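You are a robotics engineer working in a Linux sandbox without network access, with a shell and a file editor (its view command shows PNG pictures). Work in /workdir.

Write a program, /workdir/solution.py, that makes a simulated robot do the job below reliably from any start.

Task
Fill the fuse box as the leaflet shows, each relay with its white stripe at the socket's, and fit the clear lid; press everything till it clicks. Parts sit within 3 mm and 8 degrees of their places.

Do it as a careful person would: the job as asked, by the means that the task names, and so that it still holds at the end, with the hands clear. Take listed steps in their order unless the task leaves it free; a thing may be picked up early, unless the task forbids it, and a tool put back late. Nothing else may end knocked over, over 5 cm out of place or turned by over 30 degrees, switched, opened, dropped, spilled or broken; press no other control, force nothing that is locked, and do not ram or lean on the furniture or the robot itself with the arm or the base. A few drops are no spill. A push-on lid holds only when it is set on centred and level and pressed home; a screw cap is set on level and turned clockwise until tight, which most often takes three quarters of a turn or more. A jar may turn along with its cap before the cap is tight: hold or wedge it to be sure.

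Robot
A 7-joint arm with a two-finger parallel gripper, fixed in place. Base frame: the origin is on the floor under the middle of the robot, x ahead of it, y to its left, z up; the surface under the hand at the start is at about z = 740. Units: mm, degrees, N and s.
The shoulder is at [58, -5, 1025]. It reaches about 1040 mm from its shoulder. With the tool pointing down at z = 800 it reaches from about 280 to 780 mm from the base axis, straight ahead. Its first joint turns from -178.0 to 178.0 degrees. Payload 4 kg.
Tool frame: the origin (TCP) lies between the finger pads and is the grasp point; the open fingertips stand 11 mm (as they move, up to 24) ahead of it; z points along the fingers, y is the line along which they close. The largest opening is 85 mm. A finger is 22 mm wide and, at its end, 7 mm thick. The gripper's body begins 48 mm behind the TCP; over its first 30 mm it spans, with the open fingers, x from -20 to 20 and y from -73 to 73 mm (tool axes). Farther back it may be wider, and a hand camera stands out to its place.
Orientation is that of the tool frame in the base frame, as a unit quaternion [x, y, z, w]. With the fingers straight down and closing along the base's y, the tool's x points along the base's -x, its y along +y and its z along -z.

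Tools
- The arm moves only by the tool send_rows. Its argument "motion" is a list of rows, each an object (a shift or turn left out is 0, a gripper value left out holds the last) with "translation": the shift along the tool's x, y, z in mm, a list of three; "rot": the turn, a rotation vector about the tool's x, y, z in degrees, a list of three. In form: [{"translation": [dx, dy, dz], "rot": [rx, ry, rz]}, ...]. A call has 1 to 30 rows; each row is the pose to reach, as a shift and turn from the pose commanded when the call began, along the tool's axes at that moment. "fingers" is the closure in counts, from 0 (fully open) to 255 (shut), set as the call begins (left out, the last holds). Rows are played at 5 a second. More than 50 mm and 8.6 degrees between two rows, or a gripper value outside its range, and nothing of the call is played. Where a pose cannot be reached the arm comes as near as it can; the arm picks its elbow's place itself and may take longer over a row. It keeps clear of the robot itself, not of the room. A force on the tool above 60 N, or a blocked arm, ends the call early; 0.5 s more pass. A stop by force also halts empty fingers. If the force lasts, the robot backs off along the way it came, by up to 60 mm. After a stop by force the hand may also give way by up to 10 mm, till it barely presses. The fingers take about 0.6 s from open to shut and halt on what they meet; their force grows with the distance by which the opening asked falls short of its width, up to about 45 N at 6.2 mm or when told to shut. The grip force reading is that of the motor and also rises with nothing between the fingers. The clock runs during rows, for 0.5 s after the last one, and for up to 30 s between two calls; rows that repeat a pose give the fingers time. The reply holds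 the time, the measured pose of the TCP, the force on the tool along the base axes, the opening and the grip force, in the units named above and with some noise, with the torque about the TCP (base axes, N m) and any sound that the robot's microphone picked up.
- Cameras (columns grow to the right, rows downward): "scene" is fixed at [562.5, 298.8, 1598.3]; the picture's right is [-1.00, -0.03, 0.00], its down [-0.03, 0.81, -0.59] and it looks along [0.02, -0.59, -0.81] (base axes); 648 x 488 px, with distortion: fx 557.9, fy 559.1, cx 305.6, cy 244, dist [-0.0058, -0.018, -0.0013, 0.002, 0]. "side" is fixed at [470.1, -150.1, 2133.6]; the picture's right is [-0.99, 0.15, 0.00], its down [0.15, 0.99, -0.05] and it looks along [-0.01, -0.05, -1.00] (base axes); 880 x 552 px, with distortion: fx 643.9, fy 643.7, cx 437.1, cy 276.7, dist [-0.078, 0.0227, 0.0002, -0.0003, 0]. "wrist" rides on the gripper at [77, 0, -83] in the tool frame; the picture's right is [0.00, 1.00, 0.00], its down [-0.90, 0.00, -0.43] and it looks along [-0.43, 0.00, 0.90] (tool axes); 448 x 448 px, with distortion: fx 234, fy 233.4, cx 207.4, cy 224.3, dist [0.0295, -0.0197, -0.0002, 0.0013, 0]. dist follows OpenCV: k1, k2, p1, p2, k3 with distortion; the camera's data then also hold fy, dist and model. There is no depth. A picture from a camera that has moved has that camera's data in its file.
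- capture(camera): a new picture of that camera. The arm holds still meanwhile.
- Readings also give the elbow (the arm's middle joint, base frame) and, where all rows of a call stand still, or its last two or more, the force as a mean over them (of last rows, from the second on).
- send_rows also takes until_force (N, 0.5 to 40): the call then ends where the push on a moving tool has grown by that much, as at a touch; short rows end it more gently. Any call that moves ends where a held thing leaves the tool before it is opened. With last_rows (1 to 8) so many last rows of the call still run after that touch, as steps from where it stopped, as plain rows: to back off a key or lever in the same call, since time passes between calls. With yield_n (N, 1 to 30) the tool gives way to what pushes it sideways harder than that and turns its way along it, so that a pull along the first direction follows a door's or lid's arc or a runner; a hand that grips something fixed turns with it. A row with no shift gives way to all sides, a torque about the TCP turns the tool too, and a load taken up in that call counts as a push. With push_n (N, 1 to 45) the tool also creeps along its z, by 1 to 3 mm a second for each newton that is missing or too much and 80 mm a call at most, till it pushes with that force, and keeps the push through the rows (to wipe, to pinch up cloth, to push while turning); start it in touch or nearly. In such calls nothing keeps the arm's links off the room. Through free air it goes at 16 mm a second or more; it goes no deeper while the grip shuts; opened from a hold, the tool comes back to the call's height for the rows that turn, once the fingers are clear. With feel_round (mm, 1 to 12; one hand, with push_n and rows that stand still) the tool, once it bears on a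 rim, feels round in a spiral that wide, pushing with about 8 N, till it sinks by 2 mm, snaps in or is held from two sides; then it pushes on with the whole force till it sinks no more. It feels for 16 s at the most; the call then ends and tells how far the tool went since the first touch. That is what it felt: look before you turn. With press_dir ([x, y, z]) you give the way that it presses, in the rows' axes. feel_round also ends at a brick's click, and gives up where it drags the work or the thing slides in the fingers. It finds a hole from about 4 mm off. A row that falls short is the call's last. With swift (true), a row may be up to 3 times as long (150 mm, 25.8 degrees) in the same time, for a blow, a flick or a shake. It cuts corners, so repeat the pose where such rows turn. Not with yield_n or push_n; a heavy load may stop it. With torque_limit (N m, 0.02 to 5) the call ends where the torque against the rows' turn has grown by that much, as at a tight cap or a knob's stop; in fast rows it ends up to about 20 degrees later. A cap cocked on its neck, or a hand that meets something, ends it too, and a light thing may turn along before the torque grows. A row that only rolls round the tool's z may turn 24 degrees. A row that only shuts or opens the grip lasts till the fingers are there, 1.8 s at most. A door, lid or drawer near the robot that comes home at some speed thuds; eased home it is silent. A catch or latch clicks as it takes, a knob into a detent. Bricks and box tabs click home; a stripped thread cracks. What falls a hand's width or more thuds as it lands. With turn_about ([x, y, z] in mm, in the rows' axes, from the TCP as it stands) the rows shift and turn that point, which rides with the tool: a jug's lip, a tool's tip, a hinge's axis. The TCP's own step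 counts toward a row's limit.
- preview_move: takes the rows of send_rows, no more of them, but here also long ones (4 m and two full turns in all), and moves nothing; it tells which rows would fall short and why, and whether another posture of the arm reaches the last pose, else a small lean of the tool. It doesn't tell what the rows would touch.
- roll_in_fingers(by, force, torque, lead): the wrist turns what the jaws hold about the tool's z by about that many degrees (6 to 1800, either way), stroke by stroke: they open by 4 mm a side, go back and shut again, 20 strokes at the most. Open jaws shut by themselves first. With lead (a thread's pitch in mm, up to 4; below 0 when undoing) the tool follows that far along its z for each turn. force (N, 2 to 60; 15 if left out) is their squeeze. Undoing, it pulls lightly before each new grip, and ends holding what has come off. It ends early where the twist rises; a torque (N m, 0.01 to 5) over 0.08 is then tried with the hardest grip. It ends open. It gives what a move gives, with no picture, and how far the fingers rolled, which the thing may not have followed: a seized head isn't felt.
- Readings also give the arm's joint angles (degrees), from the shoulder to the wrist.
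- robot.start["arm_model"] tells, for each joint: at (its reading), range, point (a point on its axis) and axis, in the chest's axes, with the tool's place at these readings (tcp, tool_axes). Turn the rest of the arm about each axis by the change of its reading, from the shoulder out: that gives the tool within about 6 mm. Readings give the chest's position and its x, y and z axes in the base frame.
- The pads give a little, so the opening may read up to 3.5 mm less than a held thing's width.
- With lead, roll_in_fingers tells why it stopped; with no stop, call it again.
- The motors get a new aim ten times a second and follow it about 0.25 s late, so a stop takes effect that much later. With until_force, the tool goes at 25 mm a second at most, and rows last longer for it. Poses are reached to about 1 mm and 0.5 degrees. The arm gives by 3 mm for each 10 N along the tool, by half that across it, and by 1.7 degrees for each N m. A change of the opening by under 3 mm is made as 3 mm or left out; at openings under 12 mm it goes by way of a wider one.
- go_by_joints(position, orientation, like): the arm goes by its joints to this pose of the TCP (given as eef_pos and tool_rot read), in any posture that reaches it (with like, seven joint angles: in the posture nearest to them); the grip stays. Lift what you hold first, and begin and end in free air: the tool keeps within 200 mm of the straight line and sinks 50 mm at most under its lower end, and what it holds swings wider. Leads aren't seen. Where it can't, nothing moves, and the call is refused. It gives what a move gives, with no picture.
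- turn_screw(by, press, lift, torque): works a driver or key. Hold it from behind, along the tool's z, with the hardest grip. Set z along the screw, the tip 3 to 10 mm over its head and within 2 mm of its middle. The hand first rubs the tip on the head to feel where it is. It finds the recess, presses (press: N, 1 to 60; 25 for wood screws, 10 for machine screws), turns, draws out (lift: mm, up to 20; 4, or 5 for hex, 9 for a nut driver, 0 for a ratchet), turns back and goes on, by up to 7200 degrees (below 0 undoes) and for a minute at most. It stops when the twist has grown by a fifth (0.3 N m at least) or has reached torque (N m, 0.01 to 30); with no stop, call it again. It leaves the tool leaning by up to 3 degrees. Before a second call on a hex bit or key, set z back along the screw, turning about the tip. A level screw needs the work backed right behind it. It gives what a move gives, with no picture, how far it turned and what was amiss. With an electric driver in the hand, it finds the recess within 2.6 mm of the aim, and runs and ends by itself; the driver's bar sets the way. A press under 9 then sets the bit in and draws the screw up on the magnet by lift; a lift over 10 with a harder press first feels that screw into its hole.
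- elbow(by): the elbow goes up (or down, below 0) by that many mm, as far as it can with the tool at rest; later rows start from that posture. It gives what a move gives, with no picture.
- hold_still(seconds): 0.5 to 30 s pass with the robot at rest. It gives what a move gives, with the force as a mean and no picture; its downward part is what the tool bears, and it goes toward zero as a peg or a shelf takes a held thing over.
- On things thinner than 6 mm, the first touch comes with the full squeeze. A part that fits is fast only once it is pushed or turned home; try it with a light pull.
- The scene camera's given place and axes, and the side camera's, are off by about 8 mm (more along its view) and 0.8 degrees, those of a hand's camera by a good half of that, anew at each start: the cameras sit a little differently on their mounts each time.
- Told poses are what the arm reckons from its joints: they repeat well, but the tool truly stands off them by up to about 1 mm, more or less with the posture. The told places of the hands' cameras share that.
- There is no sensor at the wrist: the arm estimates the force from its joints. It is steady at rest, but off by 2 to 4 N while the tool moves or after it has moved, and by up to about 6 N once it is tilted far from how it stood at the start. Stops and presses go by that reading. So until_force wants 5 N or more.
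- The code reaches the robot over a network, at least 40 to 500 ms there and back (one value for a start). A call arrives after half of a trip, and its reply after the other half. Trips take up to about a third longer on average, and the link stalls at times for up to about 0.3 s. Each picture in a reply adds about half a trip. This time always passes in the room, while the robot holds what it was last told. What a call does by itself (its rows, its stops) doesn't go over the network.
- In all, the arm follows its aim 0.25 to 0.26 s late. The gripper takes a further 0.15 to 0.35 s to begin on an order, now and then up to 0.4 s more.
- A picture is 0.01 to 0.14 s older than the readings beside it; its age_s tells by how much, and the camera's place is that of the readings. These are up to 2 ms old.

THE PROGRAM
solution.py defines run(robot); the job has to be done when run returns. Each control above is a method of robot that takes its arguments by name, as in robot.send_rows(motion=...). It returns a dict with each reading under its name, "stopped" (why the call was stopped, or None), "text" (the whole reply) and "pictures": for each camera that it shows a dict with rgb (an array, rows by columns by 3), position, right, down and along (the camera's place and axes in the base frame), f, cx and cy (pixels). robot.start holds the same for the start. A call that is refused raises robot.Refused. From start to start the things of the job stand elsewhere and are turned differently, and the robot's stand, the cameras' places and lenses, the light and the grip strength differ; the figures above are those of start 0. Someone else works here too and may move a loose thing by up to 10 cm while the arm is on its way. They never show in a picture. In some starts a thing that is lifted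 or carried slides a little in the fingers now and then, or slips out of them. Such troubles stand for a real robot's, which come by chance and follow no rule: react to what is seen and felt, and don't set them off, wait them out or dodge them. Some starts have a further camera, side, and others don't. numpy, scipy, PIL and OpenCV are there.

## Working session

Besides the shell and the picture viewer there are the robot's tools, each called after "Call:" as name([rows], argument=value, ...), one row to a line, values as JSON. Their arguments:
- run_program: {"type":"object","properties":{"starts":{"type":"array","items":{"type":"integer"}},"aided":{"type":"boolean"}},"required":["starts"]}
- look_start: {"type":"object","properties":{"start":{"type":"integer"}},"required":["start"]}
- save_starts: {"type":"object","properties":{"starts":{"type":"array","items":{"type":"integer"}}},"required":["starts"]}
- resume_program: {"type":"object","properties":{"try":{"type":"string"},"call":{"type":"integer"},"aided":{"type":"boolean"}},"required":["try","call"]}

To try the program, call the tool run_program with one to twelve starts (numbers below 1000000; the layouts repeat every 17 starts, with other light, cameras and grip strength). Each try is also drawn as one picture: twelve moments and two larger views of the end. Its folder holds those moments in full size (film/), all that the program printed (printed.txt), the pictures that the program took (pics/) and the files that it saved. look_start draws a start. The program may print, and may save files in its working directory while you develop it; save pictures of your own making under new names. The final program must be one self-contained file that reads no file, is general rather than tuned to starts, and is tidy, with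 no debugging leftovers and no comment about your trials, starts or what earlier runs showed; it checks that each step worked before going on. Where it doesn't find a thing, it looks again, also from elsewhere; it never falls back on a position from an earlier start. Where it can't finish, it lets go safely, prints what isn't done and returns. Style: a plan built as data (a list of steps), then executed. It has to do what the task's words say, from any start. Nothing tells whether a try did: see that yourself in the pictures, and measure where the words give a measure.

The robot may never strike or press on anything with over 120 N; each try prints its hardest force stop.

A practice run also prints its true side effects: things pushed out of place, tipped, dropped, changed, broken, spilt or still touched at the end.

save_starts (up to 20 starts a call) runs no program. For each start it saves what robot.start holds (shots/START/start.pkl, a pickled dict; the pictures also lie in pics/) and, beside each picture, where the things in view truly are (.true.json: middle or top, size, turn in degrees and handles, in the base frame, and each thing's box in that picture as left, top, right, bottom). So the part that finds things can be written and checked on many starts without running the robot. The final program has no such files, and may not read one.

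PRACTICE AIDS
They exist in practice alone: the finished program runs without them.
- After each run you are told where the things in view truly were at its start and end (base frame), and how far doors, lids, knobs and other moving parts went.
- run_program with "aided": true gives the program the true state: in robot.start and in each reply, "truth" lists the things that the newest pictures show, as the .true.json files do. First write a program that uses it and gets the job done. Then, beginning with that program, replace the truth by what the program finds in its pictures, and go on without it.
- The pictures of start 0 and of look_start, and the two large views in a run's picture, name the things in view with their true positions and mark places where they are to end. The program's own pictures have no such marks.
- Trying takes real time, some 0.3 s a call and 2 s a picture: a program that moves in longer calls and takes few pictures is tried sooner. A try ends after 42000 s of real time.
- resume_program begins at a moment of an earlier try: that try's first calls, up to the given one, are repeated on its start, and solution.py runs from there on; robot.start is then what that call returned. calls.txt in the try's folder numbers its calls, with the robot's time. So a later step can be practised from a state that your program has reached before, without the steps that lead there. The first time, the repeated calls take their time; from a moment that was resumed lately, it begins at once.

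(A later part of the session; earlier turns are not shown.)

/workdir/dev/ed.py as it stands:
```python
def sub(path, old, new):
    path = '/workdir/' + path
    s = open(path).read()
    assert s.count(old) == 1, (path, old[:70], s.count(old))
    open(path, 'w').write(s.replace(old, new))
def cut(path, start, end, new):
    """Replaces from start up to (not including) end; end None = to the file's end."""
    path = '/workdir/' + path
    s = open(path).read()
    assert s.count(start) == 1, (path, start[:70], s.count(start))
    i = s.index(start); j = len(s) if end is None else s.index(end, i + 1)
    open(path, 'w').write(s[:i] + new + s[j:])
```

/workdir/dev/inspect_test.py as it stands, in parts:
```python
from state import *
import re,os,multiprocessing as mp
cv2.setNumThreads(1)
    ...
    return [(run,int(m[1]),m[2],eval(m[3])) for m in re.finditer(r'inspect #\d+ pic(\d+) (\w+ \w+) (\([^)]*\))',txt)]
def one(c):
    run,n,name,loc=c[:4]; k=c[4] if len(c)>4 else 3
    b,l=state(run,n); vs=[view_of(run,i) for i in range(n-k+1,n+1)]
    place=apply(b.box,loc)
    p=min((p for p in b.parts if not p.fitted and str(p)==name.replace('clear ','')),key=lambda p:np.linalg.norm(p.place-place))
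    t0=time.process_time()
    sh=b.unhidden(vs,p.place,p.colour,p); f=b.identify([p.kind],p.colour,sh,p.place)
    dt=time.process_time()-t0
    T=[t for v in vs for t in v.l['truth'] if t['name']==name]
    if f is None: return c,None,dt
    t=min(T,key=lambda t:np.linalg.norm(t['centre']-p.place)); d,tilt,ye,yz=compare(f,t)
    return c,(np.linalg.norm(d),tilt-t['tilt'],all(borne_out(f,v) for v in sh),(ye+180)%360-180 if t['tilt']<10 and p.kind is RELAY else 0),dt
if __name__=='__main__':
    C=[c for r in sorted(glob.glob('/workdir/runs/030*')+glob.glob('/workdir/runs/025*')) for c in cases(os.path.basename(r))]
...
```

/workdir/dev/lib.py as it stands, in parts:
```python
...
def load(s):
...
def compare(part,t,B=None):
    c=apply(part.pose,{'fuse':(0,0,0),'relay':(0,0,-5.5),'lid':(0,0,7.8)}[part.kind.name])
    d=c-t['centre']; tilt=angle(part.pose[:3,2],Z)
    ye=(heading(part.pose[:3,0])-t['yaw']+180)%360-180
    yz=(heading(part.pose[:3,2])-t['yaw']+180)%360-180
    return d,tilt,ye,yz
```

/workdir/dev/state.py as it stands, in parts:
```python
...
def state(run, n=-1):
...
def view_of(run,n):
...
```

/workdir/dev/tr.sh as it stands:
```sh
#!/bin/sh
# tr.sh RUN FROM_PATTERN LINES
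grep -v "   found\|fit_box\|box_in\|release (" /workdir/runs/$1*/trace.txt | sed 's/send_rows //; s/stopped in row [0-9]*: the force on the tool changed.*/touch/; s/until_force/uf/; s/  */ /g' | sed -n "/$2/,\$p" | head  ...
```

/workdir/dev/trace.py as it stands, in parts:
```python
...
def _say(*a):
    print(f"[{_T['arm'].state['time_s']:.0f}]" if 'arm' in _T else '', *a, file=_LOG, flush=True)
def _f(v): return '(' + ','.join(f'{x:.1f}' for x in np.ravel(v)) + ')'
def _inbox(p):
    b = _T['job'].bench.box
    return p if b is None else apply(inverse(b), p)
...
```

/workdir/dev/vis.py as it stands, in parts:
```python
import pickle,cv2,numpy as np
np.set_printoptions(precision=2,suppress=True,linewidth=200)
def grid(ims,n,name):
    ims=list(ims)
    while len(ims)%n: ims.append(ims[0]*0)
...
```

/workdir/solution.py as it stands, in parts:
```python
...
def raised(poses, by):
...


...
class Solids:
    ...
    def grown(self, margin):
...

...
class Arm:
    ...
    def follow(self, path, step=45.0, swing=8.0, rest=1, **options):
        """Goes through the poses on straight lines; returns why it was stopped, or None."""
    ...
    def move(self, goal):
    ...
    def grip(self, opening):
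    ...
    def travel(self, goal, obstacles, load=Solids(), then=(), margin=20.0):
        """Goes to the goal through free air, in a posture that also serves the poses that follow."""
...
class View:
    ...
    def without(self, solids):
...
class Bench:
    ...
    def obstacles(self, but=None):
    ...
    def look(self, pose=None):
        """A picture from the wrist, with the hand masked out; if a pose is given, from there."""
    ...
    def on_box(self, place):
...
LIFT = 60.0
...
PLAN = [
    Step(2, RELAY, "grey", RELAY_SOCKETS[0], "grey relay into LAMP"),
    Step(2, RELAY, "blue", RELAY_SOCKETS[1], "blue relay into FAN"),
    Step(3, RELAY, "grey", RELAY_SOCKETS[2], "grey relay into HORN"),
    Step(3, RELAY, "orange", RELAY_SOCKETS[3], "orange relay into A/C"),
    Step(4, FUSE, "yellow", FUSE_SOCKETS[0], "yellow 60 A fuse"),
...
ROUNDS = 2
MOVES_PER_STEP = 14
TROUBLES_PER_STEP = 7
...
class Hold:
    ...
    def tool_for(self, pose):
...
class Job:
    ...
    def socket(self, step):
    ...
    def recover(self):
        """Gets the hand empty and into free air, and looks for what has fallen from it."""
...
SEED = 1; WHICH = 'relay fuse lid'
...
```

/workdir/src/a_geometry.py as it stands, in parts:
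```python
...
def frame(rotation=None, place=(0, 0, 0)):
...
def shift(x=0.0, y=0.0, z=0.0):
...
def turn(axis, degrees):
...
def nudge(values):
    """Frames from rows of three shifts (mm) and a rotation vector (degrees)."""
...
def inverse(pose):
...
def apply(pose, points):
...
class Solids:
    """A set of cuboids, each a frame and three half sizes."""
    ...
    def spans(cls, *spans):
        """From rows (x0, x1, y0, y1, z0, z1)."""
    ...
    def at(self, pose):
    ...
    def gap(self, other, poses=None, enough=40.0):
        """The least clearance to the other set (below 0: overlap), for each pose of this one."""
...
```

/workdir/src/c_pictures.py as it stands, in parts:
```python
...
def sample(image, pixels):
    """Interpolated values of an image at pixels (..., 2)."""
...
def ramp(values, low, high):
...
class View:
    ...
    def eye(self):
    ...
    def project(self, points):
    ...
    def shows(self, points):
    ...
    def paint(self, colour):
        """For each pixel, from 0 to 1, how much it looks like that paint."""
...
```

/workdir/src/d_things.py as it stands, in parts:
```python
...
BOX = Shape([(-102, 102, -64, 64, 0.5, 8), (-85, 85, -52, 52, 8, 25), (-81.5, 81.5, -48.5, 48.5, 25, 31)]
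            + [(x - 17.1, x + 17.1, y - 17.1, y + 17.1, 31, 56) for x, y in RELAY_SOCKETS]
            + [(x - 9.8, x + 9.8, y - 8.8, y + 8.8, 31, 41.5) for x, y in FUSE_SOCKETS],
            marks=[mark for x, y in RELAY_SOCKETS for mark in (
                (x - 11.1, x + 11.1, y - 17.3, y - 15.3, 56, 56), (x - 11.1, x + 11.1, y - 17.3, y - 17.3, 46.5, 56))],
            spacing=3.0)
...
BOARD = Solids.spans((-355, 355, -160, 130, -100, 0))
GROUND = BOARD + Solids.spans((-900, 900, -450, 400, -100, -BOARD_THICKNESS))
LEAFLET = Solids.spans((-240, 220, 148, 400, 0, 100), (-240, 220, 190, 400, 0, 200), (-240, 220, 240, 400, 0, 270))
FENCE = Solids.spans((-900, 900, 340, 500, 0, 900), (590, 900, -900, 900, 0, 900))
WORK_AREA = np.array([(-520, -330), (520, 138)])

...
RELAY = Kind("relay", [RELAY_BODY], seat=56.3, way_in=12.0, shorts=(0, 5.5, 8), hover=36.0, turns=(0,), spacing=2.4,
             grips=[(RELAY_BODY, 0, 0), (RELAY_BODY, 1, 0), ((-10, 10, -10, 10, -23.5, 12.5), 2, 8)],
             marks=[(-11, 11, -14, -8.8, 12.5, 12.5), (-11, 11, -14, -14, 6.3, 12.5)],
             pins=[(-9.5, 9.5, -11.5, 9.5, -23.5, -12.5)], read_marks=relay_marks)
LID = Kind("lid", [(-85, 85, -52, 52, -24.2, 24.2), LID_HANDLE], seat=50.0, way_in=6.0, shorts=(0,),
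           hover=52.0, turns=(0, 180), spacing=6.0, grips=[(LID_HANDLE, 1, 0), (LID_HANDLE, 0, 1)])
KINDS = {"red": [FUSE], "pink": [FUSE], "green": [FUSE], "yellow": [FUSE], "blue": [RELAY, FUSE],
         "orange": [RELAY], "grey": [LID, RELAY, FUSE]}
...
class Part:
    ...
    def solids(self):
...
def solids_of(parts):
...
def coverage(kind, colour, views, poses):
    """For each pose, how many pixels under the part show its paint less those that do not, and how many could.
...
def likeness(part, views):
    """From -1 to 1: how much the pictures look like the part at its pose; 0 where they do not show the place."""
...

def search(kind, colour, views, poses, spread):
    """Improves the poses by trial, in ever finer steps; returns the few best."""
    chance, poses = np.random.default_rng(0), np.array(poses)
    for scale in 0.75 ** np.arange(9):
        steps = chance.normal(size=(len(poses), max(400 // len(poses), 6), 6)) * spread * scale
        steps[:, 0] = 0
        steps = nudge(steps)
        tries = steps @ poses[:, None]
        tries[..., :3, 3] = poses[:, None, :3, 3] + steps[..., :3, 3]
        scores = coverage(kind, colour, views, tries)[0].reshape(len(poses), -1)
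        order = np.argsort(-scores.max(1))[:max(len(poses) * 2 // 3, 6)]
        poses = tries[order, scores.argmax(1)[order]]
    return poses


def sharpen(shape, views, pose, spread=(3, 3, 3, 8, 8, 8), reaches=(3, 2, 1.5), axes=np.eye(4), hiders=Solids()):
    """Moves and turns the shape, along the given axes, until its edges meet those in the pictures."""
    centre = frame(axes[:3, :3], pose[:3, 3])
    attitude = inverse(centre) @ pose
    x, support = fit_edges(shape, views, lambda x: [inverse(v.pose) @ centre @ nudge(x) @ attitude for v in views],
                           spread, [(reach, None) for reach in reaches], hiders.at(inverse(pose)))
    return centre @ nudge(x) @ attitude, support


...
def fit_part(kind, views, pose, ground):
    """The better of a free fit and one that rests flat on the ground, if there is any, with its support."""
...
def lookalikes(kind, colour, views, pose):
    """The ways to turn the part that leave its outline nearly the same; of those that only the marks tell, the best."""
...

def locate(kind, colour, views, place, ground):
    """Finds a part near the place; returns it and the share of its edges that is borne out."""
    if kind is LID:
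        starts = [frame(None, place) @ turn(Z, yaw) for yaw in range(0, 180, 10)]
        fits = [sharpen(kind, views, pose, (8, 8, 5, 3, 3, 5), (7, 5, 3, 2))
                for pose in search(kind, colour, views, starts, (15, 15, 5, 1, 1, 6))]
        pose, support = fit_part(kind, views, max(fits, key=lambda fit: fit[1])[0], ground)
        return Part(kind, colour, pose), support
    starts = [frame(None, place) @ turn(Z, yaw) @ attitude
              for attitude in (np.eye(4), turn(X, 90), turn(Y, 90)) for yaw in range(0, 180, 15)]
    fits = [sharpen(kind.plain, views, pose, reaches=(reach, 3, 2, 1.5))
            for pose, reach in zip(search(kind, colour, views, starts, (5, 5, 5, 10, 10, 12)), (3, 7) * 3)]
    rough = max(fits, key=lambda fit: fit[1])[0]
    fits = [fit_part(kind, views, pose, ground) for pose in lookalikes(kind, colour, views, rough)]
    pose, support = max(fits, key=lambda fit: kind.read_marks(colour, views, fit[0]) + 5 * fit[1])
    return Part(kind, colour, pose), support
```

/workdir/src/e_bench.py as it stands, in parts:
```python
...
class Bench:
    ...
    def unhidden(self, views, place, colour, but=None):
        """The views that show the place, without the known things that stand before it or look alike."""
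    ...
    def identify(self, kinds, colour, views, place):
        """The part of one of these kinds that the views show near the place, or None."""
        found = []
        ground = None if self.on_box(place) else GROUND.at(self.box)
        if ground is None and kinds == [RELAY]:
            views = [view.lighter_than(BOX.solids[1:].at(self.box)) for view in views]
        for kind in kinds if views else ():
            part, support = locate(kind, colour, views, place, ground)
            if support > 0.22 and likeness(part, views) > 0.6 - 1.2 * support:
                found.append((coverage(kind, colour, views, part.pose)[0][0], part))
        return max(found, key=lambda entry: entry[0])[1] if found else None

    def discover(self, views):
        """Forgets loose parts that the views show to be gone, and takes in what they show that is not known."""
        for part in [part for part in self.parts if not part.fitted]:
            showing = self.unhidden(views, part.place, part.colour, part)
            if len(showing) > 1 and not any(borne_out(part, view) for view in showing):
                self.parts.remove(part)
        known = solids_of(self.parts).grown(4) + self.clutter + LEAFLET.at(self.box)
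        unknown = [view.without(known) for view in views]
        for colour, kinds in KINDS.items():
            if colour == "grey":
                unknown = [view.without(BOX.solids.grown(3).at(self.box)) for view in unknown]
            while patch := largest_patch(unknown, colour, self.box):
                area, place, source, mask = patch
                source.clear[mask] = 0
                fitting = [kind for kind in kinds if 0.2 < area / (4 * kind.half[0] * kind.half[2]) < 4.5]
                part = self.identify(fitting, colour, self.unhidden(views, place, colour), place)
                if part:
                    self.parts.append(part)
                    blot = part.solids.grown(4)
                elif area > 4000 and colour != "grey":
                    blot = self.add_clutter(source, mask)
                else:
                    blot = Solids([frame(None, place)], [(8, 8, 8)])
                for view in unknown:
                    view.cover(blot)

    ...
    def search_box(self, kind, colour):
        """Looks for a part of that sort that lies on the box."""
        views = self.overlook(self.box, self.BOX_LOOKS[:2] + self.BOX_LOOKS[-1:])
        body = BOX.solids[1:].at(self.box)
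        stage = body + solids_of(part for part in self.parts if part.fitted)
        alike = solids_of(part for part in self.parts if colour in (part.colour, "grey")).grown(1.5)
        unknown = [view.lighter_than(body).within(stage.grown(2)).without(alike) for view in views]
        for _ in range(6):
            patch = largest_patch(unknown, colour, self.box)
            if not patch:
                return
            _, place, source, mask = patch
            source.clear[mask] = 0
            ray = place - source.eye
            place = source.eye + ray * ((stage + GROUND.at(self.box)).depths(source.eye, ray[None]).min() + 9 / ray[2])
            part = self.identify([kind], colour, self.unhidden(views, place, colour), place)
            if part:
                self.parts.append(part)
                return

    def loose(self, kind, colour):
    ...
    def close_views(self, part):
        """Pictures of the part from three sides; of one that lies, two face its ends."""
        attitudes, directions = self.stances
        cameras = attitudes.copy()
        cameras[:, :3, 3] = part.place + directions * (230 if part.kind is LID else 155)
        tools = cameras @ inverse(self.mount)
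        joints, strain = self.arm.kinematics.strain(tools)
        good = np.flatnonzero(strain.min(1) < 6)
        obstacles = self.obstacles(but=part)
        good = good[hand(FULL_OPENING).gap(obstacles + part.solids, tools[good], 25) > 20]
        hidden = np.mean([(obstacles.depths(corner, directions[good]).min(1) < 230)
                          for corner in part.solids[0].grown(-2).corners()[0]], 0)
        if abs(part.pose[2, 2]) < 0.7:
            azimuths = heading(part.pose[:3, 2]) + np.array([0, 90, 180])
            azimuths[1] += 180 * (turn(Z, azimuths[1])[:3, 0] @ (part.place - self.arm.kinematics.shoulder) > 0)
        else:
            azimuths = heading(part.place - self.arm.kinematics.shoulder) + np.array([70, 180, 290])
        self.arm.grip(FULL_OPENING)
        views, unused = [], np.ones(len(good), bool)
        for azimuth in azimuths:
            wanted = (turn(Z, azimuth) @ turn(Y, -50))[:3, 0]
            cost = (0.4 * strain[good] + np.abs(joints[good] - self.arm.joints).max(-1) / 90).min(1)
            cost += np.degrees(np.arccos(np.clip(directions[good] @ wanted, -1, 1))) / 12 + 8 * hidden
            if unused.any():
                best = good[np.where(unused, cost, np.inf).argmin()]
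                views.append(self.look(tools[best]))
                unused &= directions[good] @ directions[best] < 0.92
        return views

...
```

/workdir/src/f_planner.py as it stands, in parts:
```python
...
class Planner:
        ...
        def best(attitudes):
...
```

View /workdir/v/a.png

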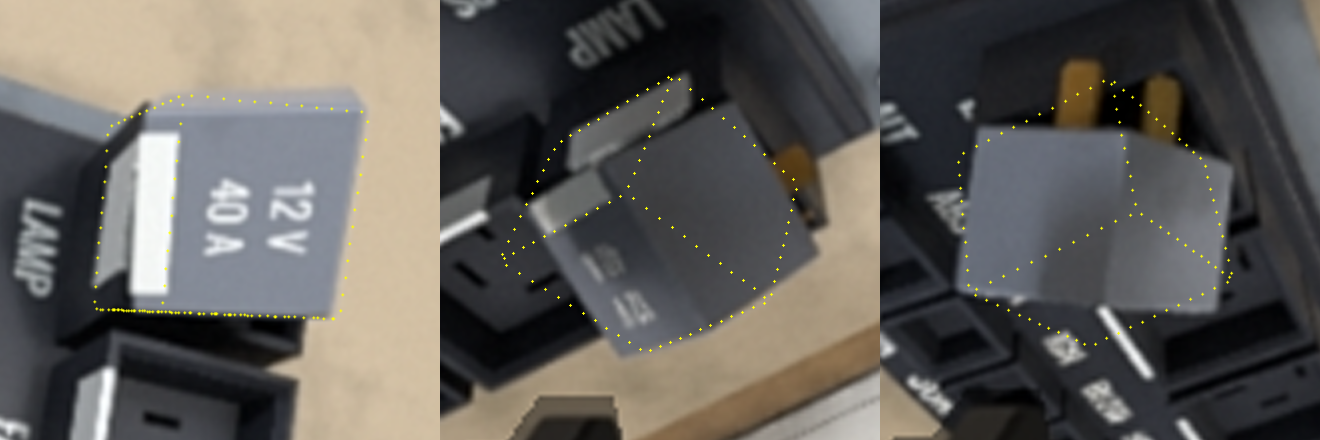

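```bash
cd /workdir/dev; cat > e1.py <<'E'
from ed import *
sub('src/d_things.py','''LEAFLET = Solids.spans((-240, 220, 148, 400, 0, 100), (-240, 220, 190, 400, 0, 200), (-240, 220, 240, 400, 0, 270))
''','''LEAFLET = Solids.spans((-240, 235, 0, 100, -12, 315)).at(shift(y=151) @ turn(X, -28))
''')
sub('src/d_things.py','(520, 138)])','(520, 200)])')
cut('src/d_things.py','def search(kind','def sharpen(','''def search(kind, colour, views, poses, spread, ground, count):
    """Improves the poses by trial, in ever finer steps, and favours those near the ground; returns the best."""
    chance, poses = np.random.default_rng(0), np.array(poses)
    for scale in 0.75 ** np.arange(9):
        steps = chance.normal(size=(len(poses), max(400 // len(poses), 6), 6)) * spread * scale
        steps[:, 0] = 0
        steps = nudge(steps)
        tries = steps @ poses[:, None]
        tries[..., :3, 3] = poses[:, None, :3, 3] + steps[..., :3, 3]
        scores = coverage(kind, colour, views, tries)[0]
        if ground:
            scores -= 0.3 * np.abs(scores) * ramp(np.abs(kind.solids.gap(ground, tries) - 4), 9, 20)
        scores = scores.reshape(len(poses), -1)
        order = np.argsort(-scores.max(1))[:max(len(poses) * 2 // 3, count)]
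        poses = tries[order, scores.argmax(1)[order]]
    return poses[:count]


''')
cut('src/d_things.py','def locate(',None,'''def locate_lid(views, starts, ground, count):
    fits = [sharpen(LID, views, pose, (8, 8, 5, 5, 5, 5), (7, 5, 3, 2))
            for pose in search(LID, "grey", views, starts, (15, 15, 5, 3, 3, 6), ground, count)]
    return fit_part(LID, views, max(fits, key=lambda fit: fit[1])[0], ground)


def locate_plug(kind, colour, views, starts, ground, count):
    poses = search(kind, colour, views, starts, (5, 5, 5, 10, 10, 12), ground, count)
    fits = [sharpen(kind.plain, views, pose, reaches=(reach, 3, 2, 1.5))
            for pose, reach in zip(poses, itertools.cycle((3, 7)))]
    rough = max(fits, key=lambda fit: fit[1])[0]
    fits = [fit_part(kind, views, pose, ground) for pose in lookalikes(kind, colour, views, rough)]
    return max(fits, key=lambda fit: kind.read_marks(colour, views, fit[0]) + 5 * fit[1])


def locate(kind, colour, views, place, ground):
    """Finds a part near the place, lying flat or else askew; returns it and the share of its edges that is borne out."""
    if kind is LID:
        fit, flat, tilts = locate_lid, [np.eye(4)], (-35, -18, 18, 35)
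    else:
        fit, flat, tilts = partial(locate_plug, kind, colour), [np.eye(4), turn(X, 90), turn(Y, 90)], (-60, -30, 30, 60)
    pose, support = None, -np.inf
    for attitudes, count in ((flat, 6), ([turn(axis, tilt) for axis in (X, Y) for tilt in tilts], 16)):
        if support < 0.5:
            starts = [frame(None, place) @ turn(Z, yaw) @ attitude for attitude in attitudes for yaw in range(0, 180, 15)]
            pose, support = max((pose, support + 0.03), fit(views, starts, ground, count), key=lambda found: found[1])
    return Part(kind, colour, pose), support
''')
E
python e1.py; cat >> inspect_test.py <<'E'
E
python - <<'E'
s=open('/workdir/dev/inspect_test.py').read()
s=s.replace("def one(c):","""_loc=locate
def locate(*a):
    r=_loc(*a); SUP.append(r[1]); return r
SUP=[]
def one(c):""").replace("p.kind is RELAY else 0),dt","p.kind is RELAY else 0,SUP[-1]),dt").replace("from state import *","from state import *\nimport lib")
s=s.replace("SUP=[]","SUP=[]; lib.locate=locate")
s+="""    for k in ('fuse','grey relay','relay','lid'): print(k,np.percentile([r[4] for c,r,dt in R if r and k in c[2]],[0,5,25,50,100]))
    for c,r,dt in R[-2:]: print(c,r and np.array(r))
"""
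open('/workdir/dev/inspect_test.py','w').write(s)
E
OMP_NUM_THREADS=1 python inspect_test.py
```

```text
264 mean err 0.653852799626278 time 0.6324684316969693
fuse [0.31 0.42 0.52 0.57 0.74]
grey relay [0.34 0.46 0.53 0.57 0.69]
relay [0.34 0.49 0.54 0.6  0.79]
lid [0.38 0.38 0.43 0.49 0.53]
('032_start27', 63, 'blue relay', (56, 142, 10), 2) [ 1.46 -0.01  1.    0.    0.59]
('032_start27', 32, 'grey relay', (-53, 22, 68)) [ 0.36 -1.61  1.    0.    0.61]
```

```bash
cd /workdir/dev; grep "found" ../runs/032_start27/trace.txt | cut -c1-80; grep "found" ../runs/030_start27/trace.txt | grep -v fuse | cut -c1-80; grep -c "   found" ../runs/03*/trace.txt ../runs/025*/trace.txt; cat survey_test.py
```

```text
[61]    found red fuse (150.0,5.2,11.8) 0
[61]    found pink fuse (222.8,-39.9,5.5) 90
[61]    found pink fuse (133.8,-171.5,0.8) 69
[61]    found green fuse (310.0,-8.1,5.6) 90
[61]    found green fuse (175.8,-135.8,5.8) 90
[61]    found yellow fuse (265.3,-60.9,5.6) 90
[61]    found blue relay (-172.9,-188.7,4.7) 90
[61]    found blue fuse (323.1,-164.7,3.4) 64
[61]    found orange relay (-205.1,-100.1,17.8) 0
[61]    found orange relay (-346.3,-182.9,9.6) 180
[61]    found lid (-272.9,40.4,31.4) 0
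[61]    found grey relay (-265.1,-100.2,17.8) 0
[61]    found grey fuse (199.7,5.0,11.3) 0
[61]    found blue relay (-172.9,-188.7,4.6) 90
[61]    found orange relay (-205.2,-100.2,17.7) 0
[61]    found lid (-273.1,40.3,31.4) 0
[61]    found grey relay (-265.1,-100.2,17.7) 0
[61]    found grey relay (-343.6,-179.4,4.5) 90
../runs/030_start21/trace.txt:13
../runs/030_start24/trace.txt:13
../runs/030_start25/trace.txt:13
../runs/030_start26/trace.txt:13
../runs/030_start27/trace.txt:13
../runs/030_start28/trace.txt:13
../runs/032_start27/trace.txt:13
../runs/025_start15/trace.txt:13
../runs/025_start18/trace.txt:13
../runs/025_start20/trace.txt:13
../runs/025_start23/trace.txt:13
from lib import *
import lib
class FakeArm: pass
for s in map(int,sys.argv[1:]):
    B,th,views=loadc(s); vs=[v for v in views if v.tag in('box','survey')]
    b=Bench.__new__(Bench); b.box=B; b.clutter=Solids(); b.surveyed=False; b.parts=[]
    rej=[]; orig=lib.locate
    def loc(kind,colour,views,place,ground):
        p,su=orig(kind,colour,views,place,ground); li=likeness(p,views); p.su=su; p.li=li
        if not(li>.2 and su>.22): rej.append(f"{p}{apply(inverse(B),p.place).round()[:2]} {li:.2f} {su:.2f}")
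        return p,su
    lib.locate=loc; t0=time.time(); b.discover(vs); lib.locate=orig
    print(s,len(b.parts),f'{time.time()-t0:.0f}s','clutter',[apply(inverse(B),f[:3,3]).round()[:2].tolist() for f in b.clutter.frames]); left=list(b.parts); line=''
    for t in th:
        if 'size' not in t or 'box' in t['name']: continue
        col,k=t['name'].split(); col={'white':'grey','clear':'grey'}.get(col,col)
        c=[p for p in left if p.colour==col and p.kind.name==k and np.linalg.norm(compare(p,t)[0])<20]
        if not c: print('   MISSING',t['name'],apply(inverse(B),t['centre']).round(),t['tilt']); continue
        left.remove(c[0]); d,tilt,_,_=compare(c[0],t); line+=f" {col[:2]}{k[0]}:{np.linalg.norm(d):.1f}/{c[0].li:.2f}/{c[0].su:.2f}"+('!' if abs(tilt-t['tilt'])>10 else '')
    print('  ',line); print('   extra',[f"{p}{apply(inverse(B),p.place).round()} {p.li:.2f} {p.su:.2f}" for p in left],'rej',rej)
```

```bash
cd /workdir/dev; cat > e2.py <<'E'
from ed import *
sub('src/d_things.py','def search(kind','''def painted_share(part, views, colour):
    """How much of the part's visible body shows that paint."""
    painted, whole = 0.0, 1e-6
    for view in views:
        points = apply(part.pose, part.kind.skin)
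        rays, pixels = view.eye - points, view.project(points)
        square = (part.kind.normals @ part.pose[:3, :3].T * rays).sum(1) / np.linalg.norm(rays, axis=1) ** 3
        area = np.maximum(square, 0) * part.kind.areas * sample(view.clear, pixels) * 1e3
        painted, whole = painted + area @ sample(view.paint(colour), pixels), whole + area.sum()
    return painted / whole


def search(kind''')
E
python e2.py; cat > survey_test.py <<'E'
from state import *
import lib,os,multiprocessing as mp
cv2.setNumThreads(1)
def one(run):
    L=pickle.load(open(f'/workdir/runs/{run}/looks.pkl','rb'))
    k=next(i for i,l in enumerate(L) if l['parts']); b,l=state(run,L[k]['n']); b.parts=[]; b.surveyed=False
    vs=[]; T={}
    for x in L[:k]:
        if x['box'] is None and x is not L[[y['box'] is None for y in L].index(False)-1]: continue
        v=view_of(run,x['n']); v.pose=v.pose@inverse(x['mount'])@l['mount']; v.board_tint=l['tint']; vs.append(v)
        for t in x['truth']: T[t['name'],tuple(np.round(np.array(t['centre'])/8))]=t
    tried=[]; orig=lib.locate
    def loc(kind,colour,views,place,ground):
        p,su=orig(kind,colour,views,place,ground); p.su=su; p.li=likeness(p,views); p.own=painted_share(p,views,colour)
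        p.rival=max(painted_share(p,views,c) for c in KINDS if c not in (colour,'grey')); tried.append(p)
        return p,su
    lib.locate=loc; t0=time.process_time(); b.discover(vs); lib.locate=orig; dt=time.process_time()-t0
    out=[]; rows=[]; left=list(b.parts)
    for t in T.values():
        if 'box' in t['name'] or t['name'].split()[-1] not in ('fuse','relay','lid'): continue
        col,k=t['name'].split(); col={'white':'grey','clear':'grey'}.get(col,col)
        c=[p for p in b.parts if p.colour==col and p.kind.name==k and np.linalg.norm(compare(p,t)[0])<20]
        if not c: out.append(f"MISSING {t['name']} {apply(inverse(b.box),t['centre']).round()} {t['tilt']}"); continue
        p=c[0]; left=[q for q in left if q is not p]; rows.append((t['name'],np.linalg.norm(compare(p,t)[0]),p.su,p.li,p.own,p.rival))
    d=lambda p:f"{p}{apply(inverse(b.box),p.place).round()} su {p.su:.2f} li {p.li:.2f} own {p.own:.2f} riv {p.rival:.2f}"
    out+=['EXTRA '+d(p) for p in left]
    if VERB: out+=['rej '+d(p) for p in tried if p not in b.parts and p.su>0.22 and p.li>0.6-1.2*p.su]
    return run,dt,out,rows
VERB=1
if __name__=='__main__':
    runs=[os.path.basename(os.path.dirname(f)) for pat in (sys.argv[1:] or ['0']) for f in sorted(glob.glob(f'/workdir/runs/{pat}*/looks.pkl'))]
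    with mp.Pool() as P: R=P.map(one,runs)
    for run,dt,out,rows in R:
        if out: print(run,f'{dt:.0f}s',*out,sep='\n   ')
    rows=[r for x in R for r in x[3]]; print(len(R),'mean time',np.mean([x[1] for x in R]))
    for n in sorted({r[0] for r in rows}):
        A=np.array([r[1:] for r in rows if r[0]==n]); print(f'{n:13s} err {A[:,0].max():.1f} su {A[:,1].min():.2f} li {A[:,2].min():.2f} own {A[:,3].min():.2f} rival {A[:,4].max():.2f}')
E
time OMP_NUM_THREADS=1 python survey_test.py
```

```text
023_start14
   33s
   rej blue fuse[ -79. -179.   12.] su 0.23 li 0.95 own 0.90 riv 0.01
023_start23
   22s
   rej grey fuse[-259. -100.   31.] su 0.24 li 0.98 own 0.99 riv 0.00
025_start18
   28s
   EXTRA grey fuse[ -13. -136.   13.] su 0.45 li 0.35 own 0.54 riv 0.00
025_start23
   24s
   rej blue fuse[ -74. -195.   12.] su 0.25 li 0.96 own 0.95 riv 0.00
   rej grey fuse[-265.  -98.   28.] su 0.27 li 0.98 own 0.99 riv 0.00
030_start21
   23s
   rej grey fuse[-268.  -98.   21.] su 0.22 li 0.97 own 0.96 riv 0.00
030_start24
   31s
   EXTRA grey fuse[  22. -131.   13.] su 0.34 li 0.20 own 0.37 riv 0.00
   EXTRA grey fuse[ -14. -140.    6.] su 0.41 li 0.60 own 0.64 riv 0.00
   rej blue fuse[-155. -200.   16.] su 0.28 li 0.96 own 0.97 riv 0.00
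   rej grey fuse[-265.  -97.   28.] su 0.26 li 0.98 own 0.99 riv 0.01
030_start25
   32s
   EXTRA grey relay[202. 191.  16.] su 0.29 li 0.99 own 0.99 riv 0.00
   rej blue fuse[-122. -123.   23.] su 0.35 li 0.98 own 0.96 riv 0.00
   rej grey fuse[-269. -100.   26.] su 0.28 li 0.98 own 1.00 riv 0.00
   rej grey fuse[208. 193.  21.] su 0.24 li 0.98 own 1.00 riv 0.00
030_start26
   21s
   EXTRA blue fuse[-56.  54.   9.] su 0.35 li 0.68 own 0.04 riv 0.00
   EXTRA grey fuse[  -8. -140.    5.] su 0.34 li 0.42 own 0.57 riv 0.00
   EXTRA grey fuse[   7. -140.    6.] su 0.40 li 0.25 own 0.50 riv 0.00
   rej blue fuse[ -92. -142.   20.] su 0.23 li 0.98 own 0.96 riv 0.00
030_start27
   29s
   rej grey fuse[-264.  -96.   24.] su 0.27 li 0.98 own 0.97 riv 0.00
030_start28
   25s
   EXTRA grey relay[213. 208.  18.] su 0.22 li 0.99 own 1.00 riv 0.00
   EXTRA grey relay[219. 179.   7.] su 0.26 li 0.98 own 0.98 riv 0.00
   rej grey fuse[-269.  -99.   26.] su 0.24 li 0.98 own 1.00 riv 0.02
   rej grey fuse[222. 209.   8.] su 0.26 li 0.99 own 1.00 riv 0.00
   rej grey fuse[231. 178.  10.] su 0.25 li 0.92 own 0.97 riv 0.00
032_start27
   31s
   MISSING grey relay [-344. -179.    5.] 90
   EXTRA orange relay[-346. -183.    4.] su 0.42 li 0.53 own 0.02 riv 0.02
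17 mean time 25.88947720429412
blue fuse     err 1.2 su 0.54 li 0.91 own 0.77 rival 0.00
blue relay    err 1.3 su 0.50 li 0.88 own 0.73 rival 0.02
clear lid     err 1.8 su 0.43 li 0.90 own 0.77 rival 0.00
green fuse    err 1.4 su 0.43 li 0.40 own 0.35 rival 0.00
grey relay    err 1.5 su 0.47 li 0.87 own 0.72 rival 0.05
orange relay  err 1.1 su 0.52 li 0.39 own 0.51 rival 0.03
pink fuse     err 1.6 su 0.48 li 0.76 own 0.73 rival 0.03
red fuse      err 1.9 su 0.50 li 0.36 own 0.46 rival 0.09
white fuse    err 1.6 su 0.51 li 0.74 own 0.55 rival 0.00
yellow fuse   err 2.0 su 0.51 li 0.56 own 0.73 rival 0.02
real	4m0.706s
user	7m23.317s
sys	0m4.499s
```

```bash
cd /workdir/dev; cat > e3.py <<'E'
from ed import *
sub('src/d_things.py','''def painted_share(part, views, colour):
    """How much of the part's visible body shows that paint."""''','''def painted_share(part, views):
    """How much of the part's visible body shows its own paint."""''')
sub('src/d_things.py','sample(view.paint(colour), pixels), whole + area.sum()','sample(view.paint(part.colour), pixels), whole + area.sum()')
cut('src/d_things.py','    pose, support = None, -np.inf\n',None,'''
    def fit_from(attitudes, count):
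        starts = [frame(None, place) @ turn(Z, yaw) @ attitude for attitude in attitudes for yaw in range(0, 180, 15)]
        return fit(views, starts, ground, count)

    pose, support = fit_from(flat, 6)
    if support < 0.48:
        askew = fit_from([turn(axis, tilt) for axis in (X, Y) for tilt in tilts], 16)
        if askew[1] > max(support + 0.03, 0.3 if kind is LID else 0.46):
            pose, support = askew
    return Part(kind, colour, pose), support
''')
sub('src/e_bench.py','''            if support > 0.22 and likeness(part, views) > 0.6 - 1.2 * support:
''','''            if support > 0.22 and likeness(part, views) > 0.6 - 1.2 * support and painted_share(part, views) > 0.18:
''')
sub('src/e_bench.py','''    def discover(self, views):''','''    def take_in(self, part):
        """Notes a newly found part, unless it would lie inside something else; returns whether it did."""
        others = (LEAFLET + BOX.solids[:3]).at(self.box) + solids_of(self.parts)
        if part and others.reach(part.place)[1].min() > 0:
            self.parts.append(part)
        return part in self.parts

    def discover(self, views):''')
sub('src/e_bench.py','''                if part:
                    self.parts.append(part)
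                    blot''','''                if self.take_in(part):
                    blot''')
sub('src/e_bench.py','''            part = self.identify([kind], colour, self.unhidden(views, place, colour), place)
            if part:
                self.parts.append(part)
                return
''','''            if self.take_in(self.identify([kind], colour, self.unhidden(views, place, colour), place)):
                return
''')
sub('src/e_bench.py','''        attitudes, directions = self.stances
        cameras = attitudes.copy()
        cameras[:, :3, 3] = part.place + directions * (230 if part.kind is LID else 155)
''','''        attitudes, directions = self.stances
        cameras = attitudes.copy()
        cameras[:, :3, 3] = part.place + directions * (230 if part.kind is LID else 155)
''')
sub('dev/survey_test.py','painted_share(p,views,colour)','painted_share(p,views)')
sub('dev/survey_test.py','painted_share(p,views,c)','painted_share(Part(p.kind,c,p.pose),views)')
sub('dev/survey_test.py','VERB=1','VERB=0')
E
python e3.py; time OMP_NUM_THREADS=1 python survey_test.py 025 03; grep -n "STEP clear" -B3 -A8 ../runs/030_start27/trace.txt | cut -c1-140; tail -3 ../runs/030_start27/calls.txt | cut -c1-200;  head -5 ../runs/030_start27/calls.txt | cut -c1-200
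```

```text
030_start26
   21s
   EXTRA grey fuse[  -8. -140.    5.] su 0.31 li 0.42 own 0.57 riv 0.00
   EXTRA grey fuse[   7. -140.    6.] su 0.37 li 0.25 own 0.50 riv 0.00
11 mean time 26.407307774454544
blue fuse     err 1.2 su 0.54 li 0.91 own 0.77 rival 0.00
blue relay    err 1.0 su 0.47 li 0.93 own 0.79 rival 0.01
clear lid     err 1.8 su 0.40 li 0.90 own 0.85 rival 0.00
green fuse    err 1.3 su 0.40 li 0.40 own 0.35 rival 0.00
grey relay    err 1.2 su 0.44 li 0.88 own 0.72 rival 0.05
orange relay  err 1.1 su 0.53 li 0.41 own 0.51 rival 0.03
pink fuse     err 1.6 su 0.45 li 0.76 own 0.73 rival 0.03
red fuse      err 1.9 su 0.47 li 0.36 own 0.46 rival 0.09
white fuse    err 1.6 su 0.48 li 0.74 own 0.55 rival 0.00
yellow fuse   err 1.7 su 0.51 li 0.64 own 0.76 rival 0.02
249-[1238]   release (65.7,-26.4,43.4)
250-[1240]    box_in (-0.9,-0.3,-0.1)
251-[1240]   height pic135 -0.7 pink fuse (66.0,-26.0,44.0) tilt 0 ERR (0.3,0.1,-0.4) tilt 1 yaw -0
252:[1240] STEP clear lid
253-[1254]   inspect #691 pic138 clear lid (-212.2,18.1,31.7) tilt 0 ERR (-0.7,0.4,-0.7) tilt 0 yaw 0 15
254-[1254]   pick cost 2.6 w 14.0 op 32.0 tilt 0>0 to (-0.0,0.0,50.0) up 1 short 0
255-[1261]   confirm pic139 clear lid (-211.8,17.6,31.4) tilt 0 ERR (-0.3,-0.1,-0.9) tilt 0 yaw 0
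256-[1275]    carry #704 pic140 clear lid (-0.5,0.2,109.5) tilt 0 ERR (-0.4,0.1,-1.8) tilt 0 yaw 0 op 13.9 shift (-0.1,-0.0,0.7) 0.1
257-[1275]    box_in (0.0,0.0,0.0)
258-[1281]     #709 send_rows {'until_force': 6.0}  (0.5,-0.1,102.6) F (0.1,0.0,1.8) op 13.9  stopped in row 16: the force on the tool chang
259-[1285]     #710 send_rows {'until_force': 15.0} 15 (0.2,0.1,102.9) F (0.1,0.2,1.7) op 13.9  stopped in row 9: the force on the tool chan
260-[1287]     #711 send_rows {'until_force': 25.0} 25 (0.3,-0.2,102.5) F (0.7,-1.0,2.2) op 13.9  stopped in row 13: the force on the tool c
714 1297.6 s send_rows
715 1297.7 s capture
716 1302.6 s send_rows
1 1.4 s capture
2 12.2 s send_rows
3 13.8 s send_rows
4 13.8 s capture
5 17.1 s send_rows
real	2m52.294s
user	4m52.952s
sys	0m2.977s
```

```bash
cd /workdir/dev; python - <<'E'
from state import *
print(state('030_start27',135)[1]['call'])
E
cat > drop_lid.py <<'E'


# ---- dev: resume with all fitted, and drop the lid several times
_rng = np.random.default_rng(SEED); _n = [0]
_ALL = PLAN; PLAN = PLAN[-1:]; MOVES_PER_STEP = 40; TROUBLES_PER_STEP = 14; ROUNDS = 1
_begin = Job.begin
def _beg(job):
    _begin(job); b = job.bench
    b.parts = [p for p in b.parts if not b.on_box(p.place)] + [Part(s.kind, s.colour, job.socket(s), True) for s in _ALL[:-1]]
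Job.begin = _beg
_insert = Job.insert
def _ins(job, move):
    if _n[0] >= len(OFFS): return _insert(job, move)
    x, y, yaw = OFFS[_n[0]]; _n[0] += 1
    part = job.hold.part
    tool = job.hold.tool_for(frame(None, job.bench.box[:3, :2] @ (x, y)) @ move.goal @ turn(Z, yaw))
    job.arm.travel(raised(tool, LIFT + 8), job.bench.obstacles(but=part), job.hold.load)
    job.arm.grip(job.hold.width + 12); job.arm.follow([job.arm.pose], rest=3)
    job.arm.move(raised(job.arm.pose, 40)); job.arm.grip(0)
    job.bench.look()
    _say('DROP', f"#{job.arm.robot.n} pic{_T['npic']}", (x, y, yaw), [(_f(_inbox(t['centre'])), t['tilt']) for t in _T['truth'] if t['name'] == 'clear lid'])
    job.recover(); raise _Again()
class _Again(Exception): pass
_adv = Job.advance
def _advance(job, step, troubles):
    try: return _adv(job, step, troubles)
    except _Again: return False
Job.insert = _ins; Job.advance = _advance
E
cd ..; (cat src/*.py dev/trace.py; echo "SEED = 1; OFFS = [(-130,10,15),(-70,-10,10),(-25,15,-10),(-40,-45,5),(0,0,0)]"; cat dev/drop_lid.py) > solution.py; python -m py_compile solution.py
```

```text
683
```

Call:
resume_program(try="030_start27", call=683, aided=true)

```text
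start 27: the program ran to its end; ended at 1711 s after 239 calls; force stops 0; side effects: none; picture: runs/033_start27/film.png
truly, at the start (base frame, mm): grey relay middle [641.0, -153.0, 767.0], turned -135.0 degrees; blue relay middle [513.0, -155.0, 754.0], turned -104.0 degrees; grey relay middle [640.0, -41.0, 754.0], turned -82.0 degrees; orange relay middle [598.0, -195.0, 767.0], turned -135.0 degrees; yellow fuse middle [293.0, -555.0, 755.0], turned 32.0 degrees; red fuse middle [421.0, -520.0, 761.0], turned -135.0 degrees; green fuse middle [299.0, -624.0, 755.0], turned -168.0 degrees; pink fuse middle [308.0, -384.0, 751.0], turned 53.0 degrees; green fuse middle [303.0, -439.0, 755.0], turned 110.0 degrees; blue fuse middle [179.0, -523.0, 753.0], turned 82.0 degrees; pink fuse middle [338.0, -540.0, 755.0], turned -57.0 degrees; clear lid middle [745.0, -246.0, 781.0], turned -34.0 degrees; engine fuse box middle [524.0, -411.0, 777.0], turned -135.0 degrees; fuse box board middle [513.0, -400.0, 744.0], turned -135.0 degrees; white fuse middle [386.0, -556.0, 761.0], turned -135.0 degrees
truly, at the end (base frame, mm): grey relay middle [583.0, -389.0, 800.0], turned -135.0 degrees; blue relay middle [556.0, -416.0, 800.0], turned -135.0 degrees; grey relay middle [529.0, -443.0, 800.0], turned -135.0 degrees; orange relay middle [502.0, -470.0, 800.0], turned -135.0 degrees; yellow fuse middle [552.0, -346.0, 793.0], turned 45.0 degrees; red fuse middle [536.0, -361.0, 793.0], turned -135.0 degrees; green fuse middle [490.0, -408.0, 793.0], turned 45.0 degrees; pink fuse middle [505.0, -392.0, 793.0], turned 45.0 degrees; green fuse middle [521.0, -377.0, 793.0], turned 45.0 degrees; blue fuse middle [474.0, -423.0, 793.0],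 turned 45.0 degrees; pink fuse middle [459.0, -439.0, 793.0], turned 45.0 degrees; clear lid middle [729.0, -396.0, 791.0], turned 45.0 degrees; white fuse middle [386.0, -556.0, 761.0], turned -135.0 degrees
clear lid: it is nowhere to be seen
not done: clear lid
calls 239 pictures 103 cpu 173
```

```bash
cd /workdir; dev/tr.sh 033_start27 "STEP clear" 60 200
```

```text
[1330] STEP clear lid
[1372] inspect #64 pic30 clear lid (-212.1,18.5,31.4) tilt 0 ERR (-0.6,0.3,-0.4) tilt 0 yaw 0 13
[1372] pick cost 2.6 w 14.0 op 32.0 tilt 0>0 to (0.0,0.0,50.0) up 1 short 0
[1382] confirm pic31 clear lid (-211.9,18.0,31.2) tilt 0 ERR (-0.5,-0.2,-0.6) tilt 0 yaw 0
[1403] DROP #84 pic32 (-130, 10, 15) [('(-155.5,134.9,41.8)', 148)]
[1413] #90 elbow {} (-122.2,14.7,152.7) F (1.0,-1.4,0.6) op 84.8 
[1422] SURVEY ['grey fuse(199.9,5.2,11.4)', 'grey fuse(-51.8,-135.2,8.7)', 'grey relay(53.3,-147.5,13.9)']
[1435] #98 elbow {} (10.7,-16.9,132.8) F (0.7,-1.3,0.5) op 84.8 
[1445] SEARCH_BOX []
[1475] SURVEY ['grey fuse(199.9,5.2,11.4)', 'grey relay(53.3,-147.5,13.9)', 'grey fuse(-2.4,-143.5,6.0)']
[1512] #139 elbow {} (410.5,-92.7,163.8) F (1.6,1.0,0.1) op 84.8 
[1539] SURVEY ['grey fuse(199.9,5.2,11.4)', 'grey fuse(-2.4,-143.5,6.0)', 'grey fuse(-102.7,106.7,6.9)']
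[1587] SEARCH_BOX []
[1618] SURVEY ['grey fuse(199.9,5.2,11.4)', 'grey fuse(-2.4,-143.5,6.0)', 'grey fuse(-102.7,106.7,6.9)', 'grey fuse(36.1,-143.9,5.7)', 'grey fuse(51.1,-143.4,5.7)']
[1683] SURVEY ['grey fuse(199.9,5.2,11.4)', 'grey fuse(-2.4,-143.5,6.0)', 'grey fuse(-102.7,106.7,6.9)', 'grey fuse(36.1,-143.9,5.7)', 'grey fuse(51.1,-143.4,5.7)', 'grey fuse(-31.1,-143.7,5.8)']
```

View /workdir/runs/033_start27/film.png

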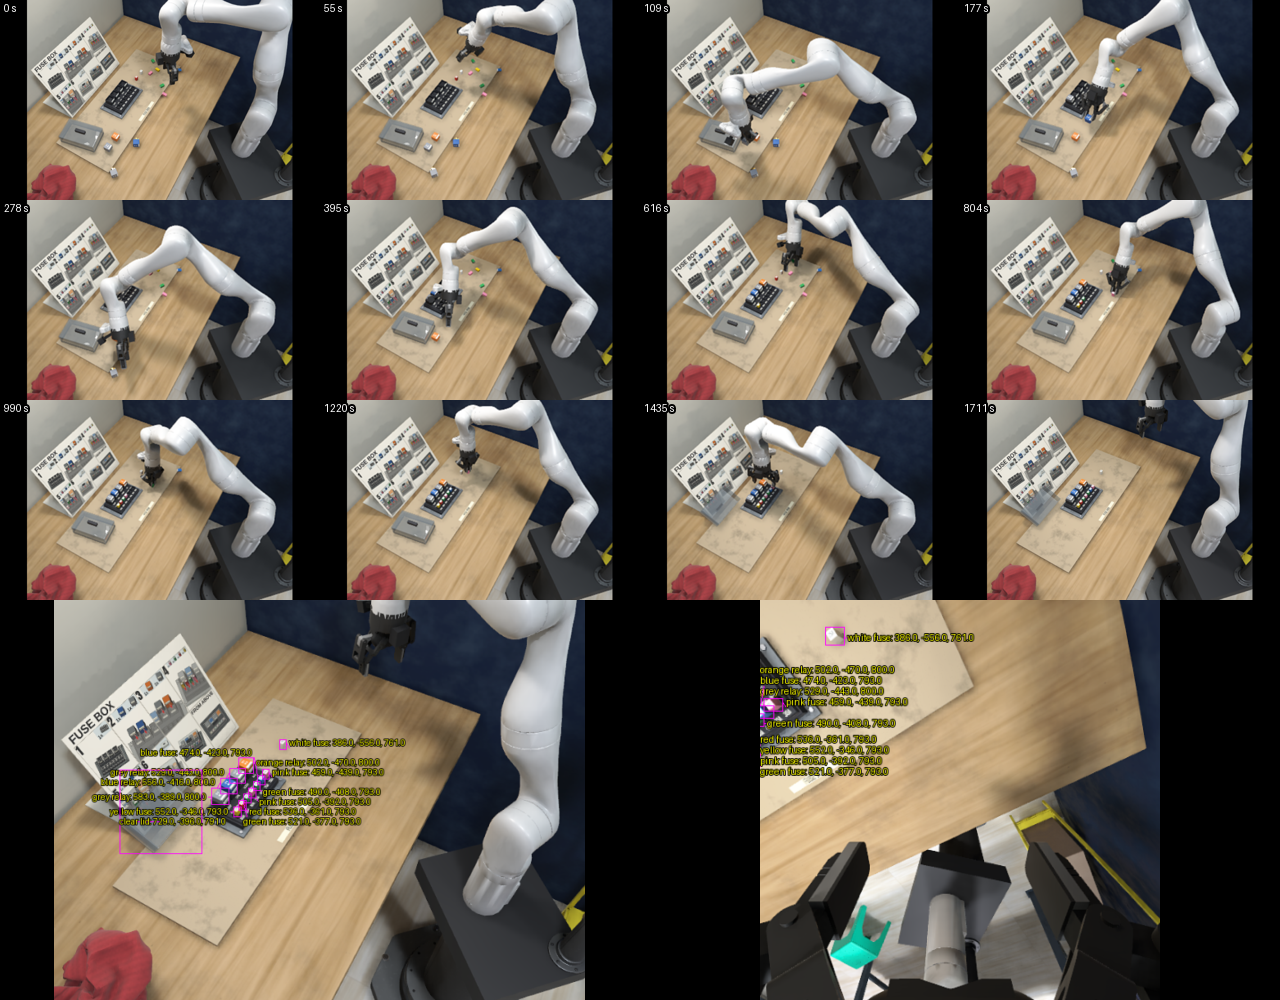

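```bash
cd /workdir/dev; cat > t3.py <<'E'
from state import *
ims=[]
for run in ('030_start21','030_start25','030_start26','025_start18','025_start15','030_start28'):
    b,l=state(run,-1); xs,ys=np.meshgrid(np.arange(-100,100,.5),np.arange(-100,-180,-.5)); P=apply(b.box,np.dstack([xs,ys,0*xs]))
    best=None
    for n in range(4,18):
        v=view_of(run,n); v.pose=v.pose@inverse(v.l['mount'])@l['mount']; s=v.shows(P).mean()-np.linalg.norm(v.eye-P[80,200])/3000
        if best is None or s>best[0]: best=s,v
    v=best[1]; im=sample(v.rgb,v.project(P)).astype(np.uint8)[...,::-1].copy()
    cv2.rectangle(im,(int((-62+100)*2),int((130-100)*2)),(int((62+100)*2),int((154-100)*2)),(0,0,255),1); ims.append(im)
grid(ims,3,'/workdir/v/a.png')
E
python t3.py
```

```text
(no output)
```

View /workdir/v/a.png

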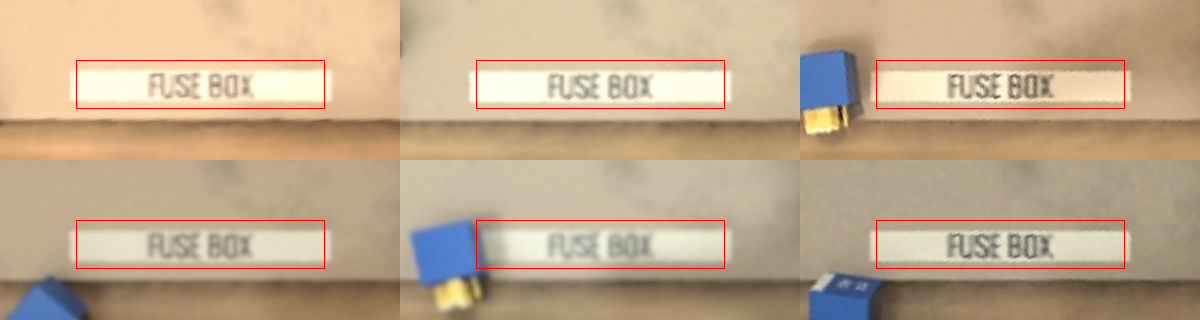

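```bash
cd /workdir/dev; cat > e4.py <<'E'
from ed import *
sub('src/d_things.py','GROUND = BOARD +','BOARD_LABEL = Solids.spans((-65, 65, -151, -135, -1, 0))\nGROUND = BOARD +')
sub('src/e_bench.py','view.without(BOX.solids.grown(3).at(self.box))','view.without((BOX.solids + BOARD_LABEL).grown(3).at(self.box))')
E
python e4.py; cd ..; (cat src/*.py dev/trace.py; echo "SEED = 1; OFFS = [(-25,15,-10),(-65,-10,10),(-40,-45,5),(-165,0,0),(0,0,0)]"; cat dev/drop_lid.py | sed 's/LIFT + 8/LIFT - 2/') > solution.py; python -m py_compile solution.py
```

```text
(no output)
```

Call:
resume_program(try="030_start27", call=683, aided=true)

```text
start 27: the program ran to its end; ended at 2307 s after 588 calls; force stops 0; side effects: none; picture: runs/034_start27/film.png
truly, at the start (base frame, mm): grey relay middle [641.0, -153.0, 767.0], turned -135.0 degrees; blue relay middle [513.0, -155.0, 754.0], turned -104.0 degrees; grey relay middle [640.0, -41.0, 754.0], turned -82.0 degrees; orange relay middle [598.0, -195.0, 767.0], turned -135.0 degrees; yellow fuse middle [293.0, -555.0, 755.0], turned 32.0 degrees; red fuse middle [421.0, -520.0, 761.0], turned -135.0 degrees; green fuse middle [299.0, -624.0, 755.0], turned -168.0 degrees; pink fuse middle [308.0, -384.0, 751.0], turned 53.0 degrees; green fuse middle [303.0, -439.0, 755.0], turned 110.0 degrees; blue fuse middle [179.0, -523.0, 753.0], turned 82.0 degrees; pink fuse middle [338.0, -540.0, 755.0], turned -57.0 degrees; clear lid middle [745.0, -246.0, 781.0], turned -34.0 degrees; engine fuse box middle [524.0, -411.0, 777.0], turned -135.0 degrees; fuse box board middle [513.0, -400.0, 744.0], turned -135.0 degrees; white fuse middle [386.0, -556.0, 761.0], turned -135.0 degrees
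truly, at the end (base frame, mm): grey relay middle [583.0, -389.0, 800.0], turned -135.0 degrees; blue relay middle [556.0, -416.0, 800.0], turned -135.0 degrees; grey relay middle [529.0, -443.0, 800.0], turned -135.0 degrees; orange relay middle [502.0, -470.0, 800.0], turned -135.0 degrees; yellow fuse middle [552.0, -345.0, 793.0], turned 45.0 degrees; red fuse middle [536.0, -361.0, 793.0], turned -135.0 degrees; green fuse middle [490.0, -408.0, 793.0], turned 45.0 degrees; pink fuse middle [505.0, -392.0, 793.0], turned 45.0 degrees; green fuse middle [521.0, -377.0, 793.0], turned 45.0 degrees; blue fuse middle [474.0, -423.0, 793.0], turned 45.0 degrees; pink fuse middle [458.0, -439.0, 793.0], turned 45.0 degrees; clear lid middle [526.0, -408.0, 810.0], turned 45.0 degrees; white fuse middle [386.0, -556.0, 761.0], turned -135.0 degrees
clear lid: it is nowhere to be seen
not done: clear lid
calls 588 pictures 243 cpu 256
```

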